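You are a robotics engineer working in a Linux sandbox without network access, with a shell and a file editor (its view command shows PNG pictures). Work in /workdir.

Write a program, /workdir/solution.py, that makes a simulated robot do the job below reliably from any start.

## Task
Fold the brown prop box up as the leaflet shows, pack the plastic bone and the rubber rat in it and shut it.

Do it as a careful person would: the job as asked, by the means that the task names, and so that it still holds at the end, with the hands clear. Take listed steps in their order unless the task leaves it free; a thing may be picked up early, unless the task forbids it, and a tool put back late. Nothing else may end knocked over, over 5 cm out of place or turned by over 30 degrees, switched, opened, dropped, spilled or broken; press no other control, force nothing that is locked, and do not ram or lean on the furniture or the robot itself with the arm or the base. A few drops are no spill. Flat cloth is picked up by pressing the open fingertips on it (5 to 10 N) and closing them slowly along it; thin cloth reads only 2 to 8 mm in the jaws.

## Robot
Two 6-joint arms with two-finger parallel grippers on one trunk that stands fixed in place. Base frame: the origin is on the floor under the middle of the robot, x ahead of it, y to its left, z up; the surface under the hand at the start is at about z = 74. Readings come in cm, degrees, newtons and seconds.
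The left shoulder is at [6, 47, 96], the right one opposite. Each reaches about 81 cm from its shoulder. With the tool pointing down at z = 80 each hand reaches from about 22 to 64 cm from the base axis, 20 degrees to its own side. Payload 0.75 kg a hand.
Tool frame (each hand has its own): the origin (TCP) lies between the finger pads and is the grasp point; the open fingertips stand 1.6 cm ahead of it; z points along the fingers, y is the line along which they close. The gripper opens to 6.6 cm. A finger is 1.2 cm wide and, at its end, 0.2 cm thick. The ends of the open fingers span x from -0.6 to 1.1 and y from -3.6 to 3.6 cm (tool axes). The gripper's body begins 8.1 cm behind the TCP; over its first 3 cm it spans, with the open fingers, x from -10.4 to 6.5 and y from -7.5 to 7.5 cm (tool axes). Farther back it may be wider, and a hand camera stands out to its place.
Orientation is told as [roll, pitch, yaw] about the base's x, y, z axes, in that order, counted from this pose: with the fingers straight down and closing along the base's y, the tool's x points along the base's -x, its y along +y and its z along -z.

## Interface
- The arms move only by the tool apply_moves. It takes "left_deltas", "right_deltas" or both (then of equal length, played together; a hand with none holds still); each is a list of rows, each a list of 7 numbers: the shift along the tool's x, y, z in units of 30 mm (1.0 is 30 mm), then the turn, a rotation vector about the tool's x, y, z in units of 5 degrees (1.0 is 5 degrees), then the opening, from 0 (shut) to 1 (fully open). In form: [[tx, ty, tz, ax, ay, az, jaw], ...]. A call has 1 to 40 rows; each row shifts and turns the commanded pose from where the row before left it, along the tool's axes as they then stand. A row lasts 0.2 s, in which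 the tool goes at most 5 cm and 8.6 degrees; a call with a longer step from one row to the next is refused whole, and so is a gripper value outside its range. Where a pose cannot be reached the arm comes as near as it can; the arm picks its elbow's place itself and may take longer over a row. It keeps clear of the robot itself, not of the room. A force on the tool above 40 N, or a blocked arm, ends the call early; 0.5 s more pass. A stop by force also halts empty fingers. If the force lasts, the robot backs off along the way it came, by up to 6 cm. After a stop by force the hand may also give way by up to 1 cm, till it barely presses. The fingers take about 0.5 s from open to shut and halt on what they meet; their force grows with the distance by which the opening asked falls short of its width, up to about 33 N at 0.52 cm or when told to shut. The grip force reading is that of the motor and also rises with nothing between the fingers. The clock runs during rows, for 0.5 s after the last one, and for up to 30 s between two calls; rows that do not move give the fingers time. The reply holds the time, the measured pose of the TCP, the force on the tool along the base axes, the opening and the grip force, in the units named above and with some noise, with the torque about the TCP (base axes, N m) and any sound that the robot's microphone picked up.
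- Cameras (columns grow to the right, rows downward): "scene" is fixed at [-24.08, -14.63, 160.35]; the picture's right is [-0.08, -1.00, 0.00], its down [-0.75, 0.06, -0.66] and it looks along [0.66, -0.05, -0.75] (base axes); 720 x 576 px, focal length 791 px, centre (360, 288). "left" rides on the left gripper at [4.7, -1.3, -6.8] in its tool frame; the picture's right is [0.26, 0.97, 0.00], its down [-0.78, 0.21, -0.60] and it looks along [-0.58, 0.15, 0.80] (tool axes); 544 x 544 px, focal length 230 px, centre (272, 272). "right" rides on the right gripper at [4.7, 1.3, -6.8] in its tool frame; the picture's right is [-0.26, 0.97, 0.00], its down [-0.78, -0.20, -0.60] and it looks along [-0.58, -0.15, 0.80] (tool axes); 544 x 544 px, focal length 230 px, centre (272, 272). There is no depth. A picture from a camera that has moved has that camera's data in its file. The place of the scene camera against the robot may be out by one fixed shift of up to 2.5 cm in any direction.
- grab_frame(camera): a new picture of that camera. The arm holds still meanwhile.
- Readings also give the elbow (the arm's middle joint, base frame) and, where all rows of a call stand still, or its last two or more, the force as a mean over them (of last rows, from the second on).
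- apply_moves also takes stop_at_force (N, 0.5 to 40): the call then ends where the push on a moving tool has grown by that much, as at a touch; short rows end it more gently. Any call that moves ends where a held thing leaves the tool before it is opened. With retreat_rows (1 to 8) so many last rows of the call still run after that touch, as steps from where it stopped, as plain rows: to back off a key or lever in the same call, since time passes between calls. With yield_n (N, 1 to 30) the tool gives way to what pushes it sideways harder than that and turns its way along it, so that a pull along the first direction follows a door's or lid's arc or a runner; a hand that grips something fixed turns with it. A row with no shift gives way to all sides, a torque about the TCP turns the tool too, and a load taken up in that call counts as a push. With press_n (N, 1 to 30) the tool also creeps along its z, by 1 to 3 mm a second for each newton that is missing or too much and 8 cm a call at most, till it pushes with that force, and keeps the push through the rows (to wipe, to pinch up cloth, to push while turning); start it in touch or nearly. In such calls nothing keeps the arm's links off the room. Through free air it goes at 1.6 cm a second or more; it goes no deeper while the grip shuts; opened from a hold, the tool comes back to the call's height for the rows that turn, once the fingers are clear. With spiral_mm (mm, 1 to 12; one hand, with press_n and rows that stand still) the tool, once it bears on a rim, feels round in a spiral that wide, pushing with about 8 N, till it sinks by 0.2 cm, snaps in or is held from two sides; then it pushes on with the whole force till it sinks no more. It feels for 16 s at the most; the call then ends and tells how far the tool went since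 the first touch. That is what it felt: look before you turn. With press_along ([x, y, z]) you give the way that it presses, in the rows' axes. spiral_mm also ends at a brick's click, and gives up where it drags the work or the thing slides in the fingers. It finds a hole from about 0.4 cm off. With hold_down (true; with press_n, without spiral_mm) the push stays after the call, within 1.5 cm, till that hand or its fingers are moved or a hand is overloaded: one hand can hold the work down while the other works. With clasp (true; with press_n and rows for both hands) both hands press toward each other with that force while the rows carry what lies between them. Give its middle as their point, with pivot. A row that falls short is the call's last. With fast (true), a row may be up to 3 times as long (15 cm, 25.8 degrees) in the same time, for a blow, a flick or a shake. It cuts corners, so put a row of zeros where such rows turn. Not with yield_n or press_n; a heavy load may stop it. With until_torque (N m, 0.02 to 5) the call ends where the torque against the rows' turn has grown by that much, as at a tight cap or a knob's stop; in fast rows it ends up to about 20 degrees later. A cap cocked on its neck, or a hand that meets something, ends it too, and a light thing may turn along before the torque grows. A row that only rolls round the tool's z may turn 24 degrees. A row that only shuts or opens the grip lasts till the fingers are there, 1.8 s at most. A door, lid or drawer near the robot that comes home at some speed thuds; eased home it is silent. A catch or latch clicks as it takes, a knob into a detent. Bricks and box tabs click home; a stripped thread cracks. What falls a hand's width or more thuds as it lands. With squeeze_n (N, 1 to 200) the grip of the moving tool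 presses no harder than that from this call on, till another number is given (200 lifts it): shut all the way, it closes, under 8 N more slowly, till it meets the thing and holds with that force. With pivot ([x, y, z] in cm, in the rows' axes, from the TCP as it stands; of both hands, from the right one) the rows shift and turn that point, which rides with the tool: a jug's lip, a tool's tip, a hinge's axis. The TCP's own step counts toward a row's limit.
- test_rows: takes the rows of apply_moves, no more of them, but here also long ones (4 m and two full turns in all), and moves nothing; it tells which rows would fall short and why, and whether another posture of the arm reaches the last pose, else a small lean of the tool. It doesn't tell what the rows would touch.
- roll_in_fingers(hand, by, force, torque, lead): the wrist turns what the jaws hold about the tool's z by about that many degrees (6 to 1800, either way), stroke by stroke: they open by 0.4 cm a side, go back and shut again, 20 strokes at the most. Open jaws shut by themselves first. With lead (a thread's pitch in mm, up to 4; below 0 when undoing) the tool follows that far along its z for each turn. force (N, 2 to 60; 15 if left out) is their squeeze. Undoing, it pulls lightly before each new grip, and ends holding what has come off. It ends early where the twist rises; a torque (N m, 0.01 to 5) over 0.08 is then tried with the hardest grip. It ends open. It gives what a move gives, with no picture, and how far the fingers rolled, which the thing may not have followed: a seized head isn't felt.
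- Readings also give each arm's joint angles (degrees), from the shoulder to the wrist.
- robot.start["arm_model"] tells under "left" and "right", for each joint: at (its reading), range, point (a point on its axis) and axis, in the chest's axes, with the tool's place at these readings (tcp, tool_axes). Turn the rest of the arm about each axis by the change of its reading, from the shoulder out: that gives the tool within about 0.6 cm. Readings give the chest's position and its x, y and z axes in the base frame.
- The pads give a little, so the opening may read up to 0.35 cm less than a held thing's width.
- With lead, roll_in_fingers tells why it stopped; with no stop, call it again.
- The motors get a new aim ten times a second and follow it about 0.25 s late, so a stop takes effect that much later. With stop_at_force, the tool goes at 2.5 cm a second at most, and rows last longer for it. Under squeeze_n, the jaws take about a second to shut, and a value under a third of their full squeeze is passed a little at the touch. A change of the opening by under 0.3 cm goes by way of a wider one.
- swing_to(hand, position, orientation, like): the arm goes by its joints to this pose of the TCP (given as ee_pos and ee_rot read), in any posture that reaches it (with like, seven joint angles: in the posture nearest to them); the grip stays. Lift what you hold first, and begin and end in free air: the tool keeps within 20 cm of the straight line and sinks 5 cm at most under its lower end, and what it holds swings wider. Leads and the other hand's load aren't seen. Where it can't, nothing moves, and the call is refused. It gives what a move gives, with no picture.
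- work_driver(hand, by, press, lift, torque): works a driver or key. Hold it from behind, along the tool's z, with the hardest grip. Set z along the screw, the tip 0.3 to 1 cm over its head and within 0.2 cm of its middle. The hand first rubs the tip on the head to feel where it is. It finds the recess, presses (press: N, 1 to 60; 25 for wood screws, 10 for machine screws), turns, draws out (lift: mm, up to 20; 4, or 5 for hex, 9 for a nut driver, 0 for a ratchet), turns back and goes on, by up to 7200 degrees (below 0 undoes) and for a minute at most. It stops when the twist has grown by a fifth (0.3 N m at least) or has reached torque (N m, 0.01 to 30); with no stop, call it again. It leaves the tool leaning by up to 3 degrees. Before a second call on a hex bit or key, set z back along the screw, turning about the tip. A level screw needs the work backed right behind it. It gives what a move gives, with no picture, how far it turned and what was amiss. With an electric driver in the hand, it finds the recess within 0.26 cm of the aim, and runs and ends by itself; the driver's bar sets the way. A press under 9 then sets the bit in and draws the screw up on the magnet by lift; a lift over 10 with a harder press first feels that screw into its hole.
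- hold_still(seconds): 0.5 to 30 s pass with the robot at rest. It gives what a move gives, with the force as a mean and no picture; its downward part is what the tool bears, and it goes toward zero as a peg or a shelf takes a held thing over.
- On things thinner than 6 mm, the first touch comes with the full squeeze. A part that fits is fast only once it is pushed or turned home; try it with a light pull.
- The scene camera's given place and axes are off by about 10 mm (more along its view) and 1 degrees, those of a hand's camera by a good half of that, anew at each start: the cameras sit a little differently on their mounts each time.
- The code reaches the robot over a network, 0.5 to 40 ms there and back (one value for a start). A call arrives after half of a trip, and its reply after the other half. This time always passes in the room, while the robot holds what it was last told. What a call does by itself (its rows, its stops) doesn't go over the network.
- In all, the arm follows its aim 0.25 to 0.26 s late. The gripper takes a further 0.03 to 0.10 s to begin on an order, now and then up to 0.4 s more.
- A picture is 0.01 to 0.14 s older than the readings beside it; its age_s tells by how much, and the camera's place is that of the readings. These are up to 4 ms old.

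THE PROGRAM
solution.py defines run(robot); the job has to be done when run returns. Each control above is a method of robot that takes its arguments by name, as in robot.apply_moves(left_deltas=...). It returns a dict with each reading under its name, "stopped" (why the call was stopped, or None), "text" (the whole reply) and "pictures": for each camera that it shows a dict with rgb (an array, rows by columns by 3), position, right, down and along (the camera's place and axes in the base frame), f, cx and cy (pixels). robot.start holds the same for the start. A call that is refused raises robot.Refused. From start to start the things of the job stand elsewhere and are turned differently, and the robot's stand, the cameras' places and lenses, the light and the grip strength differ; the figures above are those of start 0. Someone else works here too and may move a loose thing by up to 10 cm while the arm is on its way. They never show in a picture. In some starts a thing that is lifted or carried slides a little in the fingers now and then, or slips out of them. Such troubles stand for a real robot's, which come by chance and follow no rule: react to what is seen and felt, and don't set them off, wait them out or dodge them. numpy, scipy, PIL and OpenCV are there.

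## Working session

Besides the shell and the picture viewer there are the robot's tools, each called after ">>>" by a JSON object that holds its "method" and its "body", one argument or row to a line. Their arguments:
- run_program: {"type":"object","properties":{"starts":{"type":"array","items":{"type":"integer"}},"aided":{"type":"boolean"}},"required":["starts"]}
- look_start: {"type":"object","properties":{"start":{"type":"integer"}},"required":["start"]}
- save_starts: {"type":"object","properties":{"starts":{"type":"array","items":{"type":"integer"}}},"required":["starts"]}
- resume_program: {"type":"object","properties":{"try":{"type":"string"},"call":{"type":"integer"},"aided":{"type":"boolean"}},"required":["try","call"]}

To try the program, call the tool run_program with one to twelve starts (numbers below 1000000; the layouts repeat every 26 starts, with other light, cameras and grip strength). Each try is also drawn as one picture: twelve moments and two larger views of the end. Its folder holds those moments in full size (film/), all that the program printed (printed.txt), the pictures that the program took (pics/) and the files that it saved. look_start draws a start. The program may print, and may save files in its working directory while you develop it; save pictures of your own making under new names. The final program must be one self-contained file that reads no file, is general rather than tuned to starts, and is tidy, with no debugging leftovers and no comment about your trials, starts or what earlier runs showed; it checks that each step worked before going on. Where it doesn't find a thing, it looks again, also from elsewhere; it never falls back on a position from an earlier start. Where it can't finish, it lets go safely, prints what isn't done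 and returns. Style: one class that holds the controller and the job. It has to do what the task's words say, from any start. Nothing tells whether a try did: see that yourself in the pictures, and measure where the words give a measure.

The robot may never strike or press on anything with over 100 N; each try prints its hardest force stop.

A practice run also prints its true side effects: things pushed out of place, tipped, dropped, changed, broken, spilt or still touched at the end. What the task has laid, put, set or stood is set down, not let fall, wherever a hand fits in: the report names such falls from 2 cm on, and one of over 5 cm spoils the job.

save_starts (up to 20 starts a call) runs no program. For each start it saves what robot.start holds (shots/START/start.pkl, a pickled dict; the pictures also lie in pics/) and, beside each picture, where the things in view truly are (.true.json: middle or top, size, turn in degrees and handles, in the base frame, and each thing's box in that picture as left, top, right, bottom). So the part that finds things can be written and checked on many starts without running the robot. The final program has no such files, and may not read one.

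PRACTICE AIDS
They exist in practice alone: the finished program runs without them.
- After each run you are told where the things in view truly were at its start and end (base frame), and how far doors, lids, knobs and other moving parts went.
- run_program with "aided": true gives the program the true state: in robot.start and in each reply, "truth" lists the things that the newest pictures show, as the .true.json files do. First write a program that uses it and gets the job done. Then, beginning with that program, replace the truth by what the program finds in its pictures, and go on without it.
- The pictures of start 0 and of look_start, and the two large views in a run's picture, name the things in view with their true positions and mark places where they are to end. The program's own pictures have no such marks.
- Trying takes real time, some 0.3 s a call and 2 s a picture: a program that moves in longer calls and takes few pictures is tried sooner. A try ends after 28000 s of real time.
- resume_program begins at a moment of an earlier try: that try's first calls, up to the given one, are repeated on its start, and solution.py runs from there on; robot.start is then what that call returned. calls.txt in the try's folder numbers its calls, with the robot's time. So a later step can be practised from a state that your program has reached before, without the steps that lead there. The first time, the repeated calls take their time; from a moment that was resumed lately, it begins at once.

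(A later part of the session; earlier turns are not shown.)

```bash
cd /workdir; cat fin/h_fold.py
```

```text
    # ------------------------------------------------------------ folding with one hand

    def seat(self, flap, inside, angle, width, roll, press):
        """Set the inner fingertip on the card and the outer one beside the panel's edge."""
        origin, frame = self.frame()
        beyond = .3 * unit((origin + frame @ flap.hinge - SHOULDER['right']) * [1, 1, 0]) @ frame
        self.move('right', *(flap.way(inside, z, roll, width).shifted(beyond) for z in (7, flap.length * sin(angle) + 1.5, 1.2)),
                  flap.way(inside, .2, roll, width, press=3, rows=3), flap.way(inside, .2, roll, width, press=press, rows=4))

    def stroke(self, flap, angle, squeeze, top=42, on_to=0, hold=4, dip=0, press=20):
        """Pinch the panel's edge and roll the hand, so that friction lifts it; gives the angle aimed at."""
        inside = max(-2.4, flap.length * cos(angle) + .65 + .2 * (angle < 8) - OPEN)
        level = (dip - np.degrees(.22 / flap.span(inside, 0, angle))) * (angle < 12)
        width, way = flap.span(inside, level, angle), partial(flap.way, inside, .2)
        self.seat(flap, inside, angle, min(OPEN, width + 1), level, press)
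        self.move('right', way(level, width, width, press, 3), way(level, width, width - 1.2, press),
                  way(level, width, width - 1.2, press, 5), squeeze_n=squeeze)
        ways = []
        for roll in (level + 2, level + 4, *np.linspace(level + 7, top, 11)):
            peak = roll + np.degrees(np.arcsin(min(.95, sin(angle) - inside * sin(roll) / flap.length)))
            width = flap.span(inside, roll, peak)
            ways.append(way(roll, width, width - 1.2, press * np.interp(roll, [10, top], [1, .8])))
        self.move('right', *ways)

        def against(a, roll, bite):
            return way(roll, flap.gap(inside, roll, a), flap.gap(inside, roll, a) - bite, .8 * press)

        if on_to > peak > top + 42:
            self.move('right', *(against(a, top, .3) for a in np.linspace(peak, on_to, 8)), squeeze_n=22, learn=False)
            peak = on_to
        self.wait(hold)
        rest = .55 * (peak - 25)
        wide, roll = min(OPEN, flap.gap(inside, 0, rest) + 1.2), top / 2 * (peak <= 90)
        if peak > 90:
            back = [against(a, np.interp(a, [rest, 90, peak], [0, 5, top]), -.3) for a in np.linspace(peak, rest, 12)]
        else:
            back = [way(top, width, press=.8 * press), way(top, wide, press=.8 * press, rows=4), way(roll, wide, press=press / 2)]
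        self.move('right', *back, way(roll, wide, press=press / 2, rows=2), flap.way(inside, 1.2, roll, wide, rows=3),
                  flap.way(inside, 7, 0, wide), learn=False)
        return peak

    def overbend(self, flap, angle, schedule, hold):
        """Bend a half-raised panel far beyond upright and hold it there, so that it springs back to upright."""
        inside, press = max(-4.3, flap.length * cos(angle) - 5.8), schedule[0][2]
        wide = min(OPEN, flap.gap(inside, 0, angle) + 1)
        self.seat(flap, inside, angle, wide, 0, press)
        angles, rolls, presses = np.array([(angle, 0, press)] + [row for row in schedule if row[0] > angle + 4]).T

        def against(a, bite, share):
            roll = np.interp(a, angles, rolls)
            width = flap.gap(inside, roll, a)
            return flap.way(inside, .2, roll, width, width - bite, share * np.interp(a, angles, presses))

        sweep = np.linspace(angle, angles[-1], int((angles[-1] - angle) / 5) + 2)
        self.move('right', *(against(a, .2, 1) for a in sweep), squeeze_n=30, learn=False)
        self.wait(hold)
        self.move('right', *(against(a, 0, .8) for a in sweep[::-2] if a > .6 * angles[-1] - 14),
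                  flap.way(inside, .2, 0, wide, press=press / 2, rows=3), learn=False)
        self.move('right', flap.way(inside, 1, 0, wide, rows=3), flap.way(inside, 7, 0, wide))
        return angles[-1]

    def sprung_back(self, name, before, peak):
        """A crease has been bent to `peak`, if all went well; otherwise it is as before."""
        hoped = max(before, .62 * (peak - 12))
        self.disturbed()
        self.expect(name, .35 * before + .65 * hoped, max(5, (hoped - before) / 3))

    def crease(self, name, goal, enough, schedule, squeeze):
        """Work a panel up until it stands at `goal` by itself."""
        misses = overbends = 0
        while misses < 6 and overbends < 2:
            flap, = self.arrange(name, Flap.outlooks)
            angle = self.angle(name)
            if angle < 55:
                peak = self.stroke(flap, angle, squeeze + misses, on_to=min(125, 1.67 * goal + 20), dip=DIPS[misses])
            else:
                peak, overbends = self.overbend(flap, angle, schedule, 7 + 6 * overbends), overbends + 1
            self.sprung_back(name, angle, peak)
            self.locate('right', flap.outlooks())
            if self.angle(name) >= goal:
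                return
            misses += self.angle(name) < angle + 5
        if self.angle(name) < enough:
            raise Stuck(f'the {name} does not stay up')

    def turn_ear(self, name):
        """Sweep an ear in, past its place, until it stays across the end of the tray."""
        for attempt in range(5):
            second = bool(self.angle(name) > 24)
            ear = self.arrange(name, lambda *ears: ears[second].outlooks())[second]
            angle, peak = self.angle(name), ear.sweep[-1][1] + 5 * max(0, attempt - 1) * second
            self.move('right', *(ear.way(angle, z, wider=3) for z in (8.5, 6, 1.2)))
            self.move('right', ear.way(angle, press=3, rows=3, wider=3), ear.way(angle, press=9, rows=3, wider=3))
            self.move('right', *(ear.way(a, press=9) for a in np.linspace(angle, peak, int((peak - angle) / 6))), squeeze_n=15, learn=False)
            self.wait(6 if second else .5)
            rest = .6 * (peak - 14) - 4
            self.move('right', *(ear.way(a, press=6) for a in np.linspace(peak, rest, 5)), ear.way(rest, press=4.5, rows=2, wider=1),
                      ear.way(rest, 1.2, rows=3, wider=1), ear.way(rest, 8, wider=1), learn=False)
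            self.sprung_back(name, angle, peak - 10)
            self.disturbed(.5, 4)
            self.locate('right', replace(ear, sweep=EAR_SWEEPS[1]).outlooks())
            if self.angle(name) > 73 - 3 * max(0, attempt - 1):
                return
        raise Stuck(f'the {name} does not stay in')

    def inner_slope(self):
        """The angle from the top of the front wall to the free edge of the inner wall."""
        inner = self.angle('inner wall')
        return self.angle('wall top') + atan2(4.58 * sin(inner), .68 + 4.58 * cos(inner))

    def lift_inner_edge(self, goal):
        """Raise the edge of the inner wall just enough for a finger to get under it."""
        for attempt, dip in enumerate(DIPS + DIPS[:2]):
            flap, = self.arrange('inner wall', Flap.outlooks)
            self.stroke(flap, max(0, self.inner_slope()), 7 + .7 * attempt, top=28, hold=2, dip=dip / 2, press=21)
            self.disturbed()
            self.expect('wall top', self.angle('wall top') + 4, 6)
            self.expect('inner wall', self.angle('inner wall'), 1)
            self.locate('right', flap.outlooks())
            if self.inner_slope() >= goal:
                return
        raise Stuck('the inner wall cannot be lifted')

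    # ------------------------------------------------------------ folding with both hands

    def hold(self, hand, way, press):
        self.travel(hand, way.raised(11))
        self.touch_down(hand, replace(way, push=-press * UP))
        self.disturbed(.3, 1)

    def bend_wall_top(self):
        """With the front wall held flat, bend the inner wall up at the crease on top of the front wall."""
        for goal in (6, 10, 14):
            if self.inner_slope() < goal:
                self.lift_inner_edge(goal)
            left, holder = self.arrange('wall top', Across.front_outlooks)
            self.hold('right', holder, 25)
            self.locate('left', left.front_outlooks())
            start = self.inner_slope()
            self.move('left', left.front((22, 7), 46, 2.5), left.front((21, 2), 46, 2.5), left.front((20, .2), 46, 2.5, push=(0, -2), rows=4))
            for angles in ((0, start, start + 10, start + 20), (max(45, start + 25), 58, 70), (82, 94, 104)):
                self.move('left', *map(left.under_inner_wall, angles), learn=False)
            self.wait(5)
            self.move('left', left.under_inner_wall(80), left.under_inner_wall(60), left.front((20, 3), 50, 2.5),
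                      left.front((20, 8), 46, 2.5), learn=False)
            self.lift_off('right')
            self.sprung_back('wall top', start, 96)
            self.expect('inner wall', self.angle('inner wall'), 2.5)
            self.locate('left', left.front_outlooks())
            if self.inner_slope() > 40:
                return
        raise Stuck('the top of the front wall does not bend')

    def lift_front_wall(self, left):
        """Pull the front wall up by the inner wall, far enough for the fingers to get behind it."""
        for _ in range(3):
            if self.angle('front wall') > 13:
                return
            grip = partial(left.round_inner_wall, top=self.inner_slope())
            wall = self.angle('front wall')
            self.move('left', grip(wall, width=3.2, out=8), grip(wall, width=3.2, out=4))
            self.move('left', grip(wall, width=3.2), grip(wall, width=0, rows=5), grip(wall, width=0, rows=3), squeeze_n=25, learn=False)
            self.move('left', *(grip(a, width=0, lift=min(6, a / 3)) for a in (max(wall, 10), 20, 30, 36)))
            self.wait(3)
            self.move('left', grip(22, width=0), grip(22, width=3.2, rows=4), grip(22, width=3.2, out=5))
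            self.disturbed(.3, 1)
            self.expect('front wall', 15, 7)
            self.locate('left', left.front_outlooks())
        if self.angle('front wall') < 10:
            raise Stuck('the front wall does not come up')

    def roll_in(self, left):
        """Stand the front wall up and turn the inner wall down over the ears."""
        wall = self.angle('front wall')
        if wall < 38:
            self.move('left', left.front((17.3, 8), 30), left.front((16, 3.5), 42), left.front((15, 1.2), 50))
            for angles in ((wall - 5, wall + 5, wall + 15), (max(48, wall + 20), 60), (72, 80, 86)):
                self.move('left', *map(left.under_front_wall, angles))
            self.wait(3)
            self.move('left', left.under_front_wall(65), left.under_front_wall(45, .5), left.rolling_in(0, 1.5))
        else:
            self.move('left', left.rolling_in(0, 4), left.rolling_in(0, 1.5))
        for stage in range(len(ROLLING) - 1):
            self.move('left', *map(left.rolling_in, np.linspace(stage, stage + 1, 6)[stage > 0:]), squeeze_n=40, learn=False)
        self.move('left', left.front((8.85, .1), 6, 3.3, push=(-2, -5), rows=5), left.front((8.85, 0), 6, 3.3, push=(-2, -7), rows=3), learn=False)
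        for width, jaw, press in ((2.4, 2.4, 4), (1.7, 1.6, 3), (1.1, .8, 0), (1, 0, 0)):
            self.move('left', left.front((8.85, .1), 5, width, jaw, (0, -press), 5), learn=False)
        self.move('left', left.front((9, .6), 5, 1.3, 0, rows=2), left.front((9.6, .8), 5, 2.6, rows=4), learn=False)

    def pull_home(self, left):
        """Squeeze the rolled wall at its foot and pull it down until its tabs click into the base."""
        self.move('left', left.front((9.6, .9), 1, 2.6, rows=3))
        for squeeze, pulls in ((10, (16,)), (33, (15, 28, 10, 30))):
            self.move('left', left.front((8.85, .9), 1, 1, .8, rows=5), left.front((8.85, .9), 1, 1, 0, rows=5), squeeze_n=squeeze, learn=False)
            for pull in pulls:
                if self.heard.count('click') < 2:
                    self.move('left', left.front((8.85, .7), 1, 1, 0, (0, -pull), 5), learn=False)
        self.move('left', left.front((8.85, .9), 1, 1, 0, rows=3), left.front((9.6, 1), 2, 2.6, rows=4), left.front((9.6, 7.5), 6, 2.6))

    def press_rim(self):
        """Press the top of the rolled wall flat."""
        way, = self.arrange('wall rim', lambda way: [way.raised(8)])
        self.move('right', way.raised(5), way.raised(1))
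        for press in (5, 15, 25):
            self.move('right', replace(way, push=-press * UP, rows=4), learn=False)
        self.lift_off('right', 8)
        self.disturbed(.5, 1.5)
        self.locate('right', [way.raised(8)])

    def roll_front_wall(self):
        self.heard = ''
        for _ in range(3):
            left, holder = self.arrange('front wall', Across.front_outlooks)
            self.hold('right', holder, 25)
            self.locate('left', left.front_outlooks())
            if self.angle('front wall') < 78:
                self.lift_front_wall(left)
                self.roll_in(left)
            else:
                self.move('left', left.front((9.6, 8), 3, 2.8), left.front((9.6, 4), 2, 2.8))
            self.pull_home(left)
            self.lift_off('right')
            self.disturbed(.6, 1.5)
            locked = 'click' in self.heard
            for name, angle, spread in (('front wall', 89, 12), ('wall top', 82, 6), ('inner wall', 97, 12), ('left side', 90, 3),
                                        ('right side', 90, 3), ('left front ear', 90, 4), ('right front ear', 90, 4)):
                self.expect(name, angle, 1.5 if locked else spread)
            self.locate('left', left.front_outlooks())
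            if self.angle('front wall') > 78:
                self.press_rim()
                if 'click' in self.heard:
                    self.expect('wall top', 92, 2)
                    self.expect('inner wall', 88, 2)
                    return
        raise Stuck('the tabs of the front wall do not lock')

    def raise_back_wall(self):
        """With the base held down, swing the lid up by its flap, which creases the back wall."""
        for _ in range(3):
            right, holder = self.arrange('back wall', lambda right, _: right.flap_outlooks(self.angle('back wall'), self.angle('lid flap')))
            if 'left' not in self.studied:
                self.study('left', 5)
            self.hold('left', holder, 20)
            start = self.angle('back wall') + self.angle('lid')
            self.locate('right', right.flap_outlooks(start, self.angle('lid flap')))
            grip = partial(right.round_lid_flap, flap=self.angle('lid flap'))
            self.move('right', grip(start, width=3.5, out=7), grip(start, width=3.5, out=3))
            self.move('right', grip(start, width=3.5), grip(start, width=0, rows=5), grip(start, width=0), squeeze_n=15, learn=False)
            for rises in ((8, 16), (24, 35), (50, 65), (80,)):
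                self.move('right', *(grip(max(rise, start), width=0, lift=1) for rise in rises))
            self.wait(3)
            self.move('right', grip(60, width=0), grip(40, width=0), grip(40, width=3.5, rows=4), grip(40, width=3.5, out=5))
            self.lift_off('left')
            self.disturbed(.6, 1.5)
            self.expect('back wall', 22, 8)
            self.expect('lid', 2, 2.5)
            self.locate('right', right.flap_outlooks(30, self.angle('lid flap')))
            if self.angle('back wall') + self.angle('lid') > 18:
                return
        raise Stuck('the back wall does not come up')

    def lid_is_shut(self):
        return self.angle('back wall') + self.angle('lid') > 174

    def press_lid(self, right):
        self.move('right', right.on_lid(5.7, 7), right.on_lid(5.6, 12), learn=False)
        self.wait(10)
        self.move('right', right.on_lid(5.9, rows=3), right.on_lid(7, rows=3), right.on_lid(14))

    def check_lid(self, right):
        """Look at the lid after it has had time to spring open."""
        self.wait(8)
        self.disturbed(1, 2)
        for name, angle, spread in (('back wall', 87, 4), ('lid', 88, 14), ('lid flap', 86, 4), ('left back ear', 90, 2), ('right back ear', 90, 2)):
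            self.expect(name, angle, spread)
        self.locate('right', [right.between((y, z), roll, OPEN) for y, z, roll in ((5, 20, -14), (0, 21, -25))])

    def shut(self):
        """Hold the front wall, swing the lid over, tuck its flap in behind the wall and press it home."""
        for _ in range(3):
            right, left = self.arrange('lid', lambda right, _: right.lid_outlooks())
            self.locate('left', [replace(left.on_wall_top(11, 4), jaw=OPEN)])
            self.move('left', left.on_wall_top(8, 2.5), left.on_wall_top(5.6, 1.2))
            self.move('left', left.on_wall_top(5.55, -.1, rows=4))
            self.move('left', left.on_wall_top(5.2, press=3, rows=3), left.on_wall_top(5.2, press=20, rows=5))
            self.disturbed(.3, 1)
            self.locate('right', right.lid_outlooks())
            wall, lid = self.angle('back wall'), self.angle('lid')
            behind = right.behind_lid(wall, lid, 14, -65, push=0, off=4)
            self.travel('right', right.between((-36, 24), -40))
            self.move('right', right.between((min(-33, behind.p[1] - 4), behind.p[2] + 2), -65), behind)
            for ways in right.closing(wall, lid, self.angle('lid flap')):
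                self.move('right', *ways, squeeze_n=40, learn=False)
            self.move('left', left.on_wall_top(5.2, rows=4), left.on_wall_top(5.6, 1.5, rows=3), left.on_wall_top(11, 7))
            self.move('right', right.tucking(8, 8.4, (0, -5), 1.2), learn=False)
            self.press_lid(right)
            self.expect('back wall', 88, 2)
            self.expect('lid', 92, 2)
            self.park('left')
            self.check_lid(right)
            if not self.lid_is_shut() and self.angle('back wall') + self.angle('lid') > 163:
                self.move('right', right.on_lid(11))
                self.press_lid(right)
                self.check_lid(right)
            if self.lid_is_shut():
                return
        raise Stuck('the lid does not stay shut')
```

```bash
cd /workdir; cat fin/i_pack.py; cat fake.py | head -80
```

```text
    # ------------------------------------------------------------ the bone and the rat

    def sight(self, name, shot, middle, half):
        """Look for a loose thing in a shot and note where it is."""
        view = self.view(shot)
        score, pose = find_item(view, name, middle, half) if view else (0, None)
        if score > ITEM_SEEN:
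            self.items[name] = pose
        return score > ITEM_SEEN

    def find_thing(self, name):
        """Search for a loose thing: where it last was, then all over the table, with either hand's camera."""
        places = [pose[:2] for pose in [self.items.pop(name, None)] if pose is not None] + [vec(38, 12), vec(56, 14), vec(46, -12)]
        for height, place, hand in product((14, 22), places, HANDS):
            origin, frame = self.frame()
            postures = [q for _, q in self.overviews(hand, (place - origin[:2]) @ frame[:2, :2], (height,))]
            if postures:
                self.park(HANDS[hand == 'left'])
                self.swing(hand, min(postures, key=lambda q: abs(q[3:] - [0, 80, 90 * (height > 14)]).sum()), OPEN)
                if self.sight(name, self.shoot(hand), place, 22):
                    return
        raise Stuck(f'the {name} is nowhere to be seen')

    def in_the_way(self, name):
        """Points on the raised card and on the other things, in the base frame."""
        origin, frame = self.frame()
        others = [pose for other, pose in self.items.items() if other != name] + [self.from_box(pose) for pose in self.packed.values()]
        bodies = [np.c_[item_points(pose) + side * polar(pose[2] + 90), [TABLE_Z + 2] * 5] for pose in others for side in (-1.2, 1.2)]
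        return cKDTree(np.vstack([origin + raised_card(self.state[STATE['folds']]) @ frame.T, *bodies]))

    def from_box(self, pose):
        origin, frame = self.frame()
        return vec(*(origin[:2] + frame[:2, :2] @ pose[:2]), pose[2] + self.state[STATE['box']][2])

    def plan_carry(self, name, spots, merits, hands=HANDS):
        """The best way to take a thing to one of some spots: its margin, the hand, the spot and the hand's poses."""
        twists = np.repeat([0, -20, 20], 2)
        picks, obstacles, plans = self.items[name] + np.outer(twists + [0, 180] * 3, [0, 0, 1]), self.in_the_way(name), []
        for hand in hands:
            role = grasp_role(hand)
            margin = np.minimum(self.role_margins(role, picks, obstacles)[:, None], self.role_margins(role, spots, obstacles))
            spin = wrap(spots[:, 2] - picks[:, 2:])
            worth = np.minimum(margin, 2) + role.merits + (merits - .003 * abs(spin) - .02 * abs(twists)[:, None])[..., None]
            for i, j, k in zip(*np.unravel_index(np.argsort(-worth, None)[:60], worth.shape)):
                path = picks[i] + np.linspace(0, 1, 7)[:, None] * vec(*(spots[j] - picks[i])[:2], spin[i, j])
                ways = [role.means[k].raised(7.5).carried(*box_frame(pose)) for pose in path]
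                margins, q = self.arm_margin(hand, np.array([w.tcp for w in ways]), np.array([w.R for w in ways]), 3, 59.5)
                if margins.min() > min(0, margin[i, j, k]) - .5 and abs(np.diff(q, axis=0)).max() < 60:
                    plans.append((worth[i, j, k], margin[i, j, k], hand, path[-1], [self.in_box(w) for w in ways]))
                    break
        return max(plans, key=lambda plan: plan[0])[1:] if plans else (-9, None, None, None)

    def carry(self, name, destinations, floor=0.):
        """Take a thing to the best of the spots that `destinations` gives.  True if it was set down there."""
        for _ in range(4):
            margin, hand, spot, ways = self.plan_carry(name, *destinations())
            if margin < -1:
                return False
            if hand not in self.studied:
                self.study(hand, 7)
                continue
            self.park(HANDS[hand == 'left'])
            self.travel(hand, ways[0].raised(2, jaw=OPEN))
            before, shot = self.items[name], self.shoot(hand)
            self.update(shot)
            if not self.sight(name, shot, before[:2], 14):
                self.find_thing(name)
            elif np.linalg.norm((self.items[name] - before)[:2]) < 3:
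                break
        margin, hand, spot, ways = self.plan_carry(name, *destinations(), hands=[hand])
        if margin < -1:
            return False
        pick, place = ways[0].raised(-7.5), ways[-1].raised(floor - 7.4)
        self.travel(hand, ways[0])
        self.move(hand, pick.raised(3))
        self.move(hand, pick)
        self.move(hand, replace(pick, jaw=0, rows=7), squeeze_n=16, learn=False)
        gripped = self.width(hand)
        for leg in ([ways[0]], ways[1:], [place.raised(2), place]):
            if not .7 < self.width(hand) < 5:
                self.move(hand, replace(self.here(hand), jaw=5, rows=3), self.here(hand).raised(4, jaw=5))
                self.find_thing(name)
                return False
            self.move(hand, *(replace(way, jaw=0) for way in leg), step=3)
        held, self.items[name] = self.width(hand) > .7, spot
        self.move(hand, replace(place, jaw=0, rows=2), replace(place, jaw=min(gripped + 1.8, 5.4), rows=4),
                  place.raised(7, jaw=min(gripped + 1.8, 5.4)), place.raised(10, jaw=OPEN))
        self.disturbed(.3, 1)
        shot = self.shoot(hand)
        self.update(shot)
        if not self.sight(name, shot, spot[:2], 9) and not held:
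            self.find_thing(name)
        return held

    def swept(self, route):
        """The zones that steps need, each with the poses that the box takes for it and on the way there."""
        last = self.state[STATE['box']]
        for name, pose in route.items():
            yield self.steps[name].zone, pose[None]
            if (pose != last).any():
                yield self.steps[name].footprint, np.linspace(last, pose, 6)
            last = pose

    def resting_places(self, name, route):
        """Spots on the table where a thing is out of the way of all that is to come, and their merits."""
        spots = np.array(list(product(range(26, 68, 2), range(-30, 36, 2), range(0, 180, 30))), float)
        points = spots[:, None, :2] + np.arange(-4, 4.1, 2)[:, None] * polar(spots[:, 2]).T[:, None]
        gap = np.minimum(2 * floor_plan(self.table, points) - 5, 2 * floor_plan(self.room, points) - 9).min(1)
        for pose in (pose for other, pose in self.items.items() if other != name):
            gap = np.minimum(gap, 2 * cKDTree(item_points(pose)).query(points)[0].min(1) - 10)
        for zone, poses in self.swept(route):
            for pose in poses:
                hopeful = gap > -2
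                gap[hopeful] = np.minimum(gap[hopeful], self.item_gap(zone, pose, points[hopeful]))
        merits = .6 * np.minimum(gap, 5) - .08 * np.linalg.norm(spots[:, :2] - SHOULDER['left'][:2], axis=1)
        best = np.argsort(-merits)[:80]
        return np.vstack([spots[best], spots[best] + [0, 0, 180]]), np.tile(merits[best], 2)

    def clear_way(self, route):
        """Move aside a thing that lies in the way of a route's first step.  True if one was handled."""
        first = dict(list(route.items())[:1])
        for name, pose in self.items.items():
            if self.moves[name] < 4 and min(self.item_gap(zone, poses, item_points(pose)).min() for zone, poses in self.swept(first)) < .8:
                self.moves[name] += 1
                self.carry(name, partial(self.resting_places, name, route))
                return True
        return False

    def slots(self):
        """Spots in the tray, clear of the wings and the flap that are to come down into it and of what is packed."""
        spots = np.array([(x, -1.3, yaw + half) for x in (-3.2, -2.6, 2.6, 3.2) for yaw in (80, 90, 100) for half in (0, 180)])
        gaps = np.array([min([tray_margin(spot)] + [cKDTree(item_points(pose)).query(item_points(spot))[0].min() - 4.4
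                                                    for pose in self.packed.values()]) for spot in spots])
        return np.array([self.from_box(spot) for spot in spots]), np.minimum(gaps, 1) + 3 * np.minimum(gaps, 0)

    def pack(self, name):
        for attempt in range(6):
            if self.plan_carry(name, *self.slots())[0] < .3 and attempt in (0, 2):
                self.carry(name, partial(self.resting_places, name, self.route('lid')))
                continue
            held = self.carry(name, self.slots, floor=.3)
            origin, frame = self.frame()
            pose = vec(*((self.items[name][:2] - origin[:2]) @ frame[:2, :2]), self.items[name][2] - self.state[STATE['box']][2])
            if held and tray_margin(pose) > -.8:
                self.packed[name] = pose
                del self.items[name]
                return
        raise Stuck(f'the {name} cannot be put in the box')
import sys,pickle,os,json,numpy as np
src=open('/workdir/solution.py').read(); S=int(sys.argv[1])
os.makedirs(f'/tmp/fk_start{S}',exist_ok=True); os.chdir(f'/tmp/fk_start{S}')
g={}; exec(compile(src,'solution.py','exec'),g)
class R:
    class Refused(Exception): pass
    def __init__(s):
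        s.start=pickle.load(open(f'/workdir/shots/{S%26}/start.pkl','rb')); s.st=dict(s.start)
        tr=json.load(open(f'/workdir/shots/{S%26}/pics/000_scene.true.json')); s.start['truth']=tr if isinstance(tr,list) else tr['things']
        s.P={h:(np.array(s.start[h+'_ee_pos']),g['rot'](s.start[h+'_ee_rot'])) for h in('left','right')}; s.q={h:g['readq'](h,s.start) for h in s.P}
        s.st.update(stopped=None,text='clock: 0'); s.n=0
    def apply_moves(s,**k):
        s.st=dict(s.st); s.n+=1
        for h in s.P:
            for r in k.get(h+'_deltas',[]):
                r=np.array(r); assert np.linalg.norm(r[:3])*3<=5 and np.linalg.norm(r[3:6])*5<=8.6 and 0<=r[6]<=1,r
                p,Rr=s.P[h]; s.P[h]=(p+Rr@r[:3]*3,Rr@g['RV'](r[3:6]*5)); s.q[h]=g['ik'](h,*s.P[h],s.q[h]); s.st[h+'_grip_width']=r[6]*6.59
                if g['margin'](s.q[h])<0: print('OUT',h,s.n,s.P[h][0],s.q[h])
            s.st[h+'_ee_pos']=list(s.P[h][0]); s.st[h+'_ee_rot']=list(g['rpy'](s.P[h][1])); q=s.q[h]*[g['SG'][h],1,1,g['SG'][h],1,g['SG'][h]]; s.st[h+'_joint angles']=[q[0],q[1],0,*q[2:]]
        s.st['clock']+=.5+.2*max(len(k.get(h+'_deltas',[])) for h in s.P)
        return s.st
    def hold_still(s,seconds): return s.st
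    def grab_frame(s,camera): return s.start
g['Est'].update=lambda *a:None
if len(sys.argv)>3: exec(sys.argv[3],g)
g['run'](R()); print(''.join(open('log.txt').readlines()[-int(sys.argv[2]):]))
```

>>> {"method": "run_program", "body": {
  "starts": [15,7],
  "aided": true
}}

```text
start 15: the program ran to its end; ended at 680 s after 257 calls; force stops 3, the hardest at 49 N; side effects: none; picture: runs/056_start15/film.png
truly, at the start (base frame, cm): brown prop box middle [40.5, -20.6, 74.1], turned 171.0 degrees; plastic bone middle [35.2, 7.5, 75.2], turned -18.0 degrees; brown prop box inside top [40.4, -20.7, 74.3], turned 171.0 degrees; rubber rat middle [54.8, 8.9, 75.3], turned -136.0 degrees; brown prop box right side middle [30.0, -18.8, 74.1], turned to 0.0 degrees (shut 90.0, open 0.0); brown prop box right front ear middle [31.8, -7.7, 74.1], turned to -0.0 degrees (shut 90.0, open 0.0); brown prop box front wall middle [42.3, -9.6, 74.1], turned to -0.0 degrees (shut 90.0, open 0.0); brown prop box wall top middle [42.7, -6.8, 74.1], turned to -0.0 degrees (shut 90.0, open 0.0); brown prop box right back ear middle [28.2, -29.8, 74.1], turned to 0.0 degrees (shut 90.0, open 0.0); brown prop box inner wall middle [43.2, -4.1, 74.1], turned to 0.0 degrees (shut 90.0, open 0.0); brown prop box back wall middle [38.6, -31.5, 74.1], turned to -0.0 degrees (shut 90.0, open 0.0); brown prop box left side middle [50.9, -22.3, 74.1], turned to 0.0 degrees (shut 90.0, open 0.0); brown prop box left front ear middle [52.8, -11.2, 74.1], turned to -0.0 degrees (shut 90.0, open 0.0); brown prop box left back ear middle [49.1, -33.2, 74.1], turned to 0.0 degrees (shut 90.0, open 0.0); brown prop box right lid wing middle [27.4, -40.8, 74.1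], turned to 0.0 degrees (shut 90.0, open 0.0); brown prop box lid middle [36.9, -42.0, 74.1], turned to 0.0 degrees (shut 90.0, open 0.0)
truly, at the end (base frame, cm): brown prop box middle [41.6, -27.2, 74.2], turned 137.0 degrees; plastic bone middle [35.2, 7.5, 75.2], turned -18.0 degrees; brown prop box inside top [41.5, -27.3, 74.3], turned 137.0 degrees; rubber rat middle [54.8, 8.9, 75.3], turned -136.0 degrees; brown prop box right side middle [34.1, -20.1, 75.5], turned to 32.1 degrees (shut 90.0, open 0.0); brown prop box right front ear middle [41.4, -14.7, 77.9], turned to 77.3 degrees (shut 90.0, open 0.0); brown prop box right back ear middle [26.5, -28.1, 75.3], turned to -2.5 degrees (shut 90.0, open 0.0); brown prop box back wall middle [33.9, -35.3, 74.2], turned to -0.0 degrees (shut 90.0, open 0.0); brown prop box left back ear middle [39.9, -37.4, 77.0], turned to 84.4 degrees (shut 90.0, open 0.0); brown prop box right lid wing middle [19.4, -36.6, 74.2], turned to 1.4 degrees (shut 90.0, open 0.0); brown prop box front wall middle [49.2, -19.1, 74.2], turned to 0.2 degrees (shut 90.0, open 0.0); brown prop box left front ear middle [51.8, -24.7, 77.1], turned to 79.4 degrees (shut 90.0, open 0.0); brown prop box left side middle [47.8, -33.1, 76.6], turned to 80.3 degrees (shut 90.0, open 0.0); brown prop box wall top middle [51.1, -17.1, 74.2], turned to 0.2 degrees (shut 90.0, open 0.0); brown prop box lid middle [26.6, -43.0, 74.2], turned to 0.1 degrees (shut 90.0, open 0.0); brown prop box inner wall middle [53.0, -15.1, 74.2], turned to 0.1 degrees (shut 90.0, open 0.0)
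truly, parts that move: brown prop box right side turns from 90 (shut) to 0 (open) degrees: 0 at the start, 0 to 147.1 on the way, 32.1 at the end; brown prop box right front ear turns from 90 (shut) to 0 (open) degrees: -0 at the start, -25.6 to 142.4 on the way, 77.3 at the end; brown prop box front wall turns from 90 (shut) to 0 (open) degrees: -0 at the start, -0.3 to 5.3 on the way, 0.2 at the end; brown prop box wall top turns from 90 (shut) to 0 (open) degrees: -0 at the start, -0 to 0.3 on the way, 0.2 at the end; brown prop box right back ear turns from 90 (shut) to 0 (open) degrees: 0 at the start, -26 to 0.3 on the way, -2.5 at the end; brown prop box inner wall turns from 90 (shut) to 0 (open) degrees: 0 at the start, 0 to 0.2 on the way, 0.1 at the end; brown prop box back wall turns from 90 (shut) to 0 (open) degrees: -0 at the start, -1.9 to 3.6 on the way, -0 at the end; brown prop box left side turns from 90 (shut) to 0 (open) degrees: 0 at the start, 0 to 141.7 on the way, 80.3 at the end

start 7: the program ran to its end; ended at 855 s after 332 calls; force stops 0; side effects: none; picture: runs/056_start7/film.png
truly, at the start (base frame, cm): brown prop box middle [49.1, -19.3, 74.1], turned 168.0 degrees; plastic bone middle [43.5, 10.1, 75.2], turned 59.0 degrees; brown prop box inside top [49.1, -19.5, 74.3], turned 168.0 degrees; rubber rat middle [57.7, 8.7, 75.3], turned 136.0 degrees; brown prop box right back ear middle [36.5, -28.0, 74.1], turned to 0.0 degrees (shut 90.0, open 0.0); brown prop box back wall middle [46.8, -30.2, 74.1], turned to -0.0 degrees (shut 90.0, open 0.0); brown prop box right lid wing middle [35.2, -38.9, 74.1], turned to 0.0 degrees (shut 90.0, open 0.0); brown prop box right side middle [38.7, -17.1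, 74.1], turned to 0.0 degrees (shut 90.0, open 0.0); brown prop box lid middle [44.6, -40.6, 74.1], turned to 0.0 degrees (shut 90.0, open 0.0); brown prop box right front ear middle [41.0, -6.1, 74.1], turned to -0.0 degrees (shut 90.0, open 0.0); brown prop box left back ear middle [57.2, -32.3, 74.1], turned to 0.0 degrees (shut 90.0, open 0.0); brown prop box left lid wing middle [54.0, -42.9, 74.1], turned to 0.0 degrees (shut 90.0, open 0.0); brown prop box lid flap middle [42.6, -50.5, 74.1], turned to 0.0 degrees (shut 90.0, open 0.0); brown prop box left side middle [59.5, -21.5, 74.1], turned to 0.0 degrees (shut 90.0, open 0.0); brown prop box inner wall middle [52.5, -3.0, 74.1], turned to 0.0 degrees (shut 90.0, open 0.0); brown prop box front wall middle [51.4, -8.4, 74.1], turned to -0.0 degrees (shut 90.0, open 0.0)
truly, at the end (base frame, cm): brown prop box middle [40.6, -17.6, 74.1], turned -164.0 degrees; plastic bone middle [43.5, 10.1, 75.2], turned 59.0 degrees; brown prop box inside top [40.7, -17.7, 74.3], turned -164.0 degrees; rubber rat middle [57.7, 8.7, 75.3], turned 136.0 degrees; brown prop box right back ear middle [37.3, -27.3, 77.1], turned to 86.5 degrees (shut 90.0, open 0.0); brown prop box right side middle [32.4, -19.9, 76.6], turned to 79.4 degrees (shut 90.0, open 0.0); brown prop box back wall middle [43.7, -28.3, 74.2], turned to 0.7 degrees (shut 90.0, open 0.0); brown prop box left back ear middle [48.6, -24.2, 77.0], turned to 84.2 degrees (shut 90.0, open 0.0); brown prop box right front ear middle [32.7, -10.7, 77.1], turned to 81.9 degrees (shut 90.0, open 0.0); brown prop box right lid wing middle [37.4, -41.4, 74.2], turned to 0.3 degrees (shut 90.0, open 0.0); brown prop box left side middle [48.9, -15.2, 76.6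], turned to 80.1 degrees (shut 90.0, open 0.0); brown prop box lid middle [46.6, -38.5, 74.2], turned to -0.9 degrees (shut 90.0, open 0.0); brown prop box left front ear middle [43.7, -7.4, 77.1], turned to 77.2 degrees (shut 90.0, open 0.0); brown prop box front wall middle [37.6, -6.9, 74.2], turned to 0.1 degrees (shut 90.0, open 0.0); brown prop box wall top middle [36.8, -4.2, 74.2], turned to 0.1 degrees (shut 90.0, open 0.0); brown prop box left lid wing middle [55.9, -36.1, 74.2], turned to 0.3 degrees (shut 90.0, open 0.0)
truly, parts that move: brown prop box right back ear turns from 90 (shut) to 0 (open) degrees: 0 at the start, -9.8 to 147.7 on the way, 86.5 at the end; brown prop box back wall turns from 90 (shut) to 0 (open) degrees: -0 at the start, -0.2 to 0.9 on the way, 0.7 at the end; brown prop box right lid wing turns from 90 (shut) to 0 (open) degrees: 0 at the start, 0 to 0.3 on the way, 0.3 at the end; brown prop box right side turns from 90 (shut) to 0 (open) degrees: 0 at the start, 0 to 139.3 on the way, 79.4 at the end; brown prop box lid turns from 90 (shut) to 0 (open) degrees: 0 at the start, -1.1 to 0.1 on the way, -0.9 at the end; brown prop box right front ear turns from 90 (shut) to 0 (open) degrees: -0 at the start, -9.8 to 142.6 on the way, 81.9 at the end; brown prop box left back ear turns from 90 (shut) to 0 (open) degrees: 0 at the start, -9.7 to 144.3 on the way, 84.2 at the end; brown prop box left lid wing turns from 90 (shut) to 0 (open) degrees: 0 at the start, 0 to 0.3 on the way, 0.3 at the end
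```

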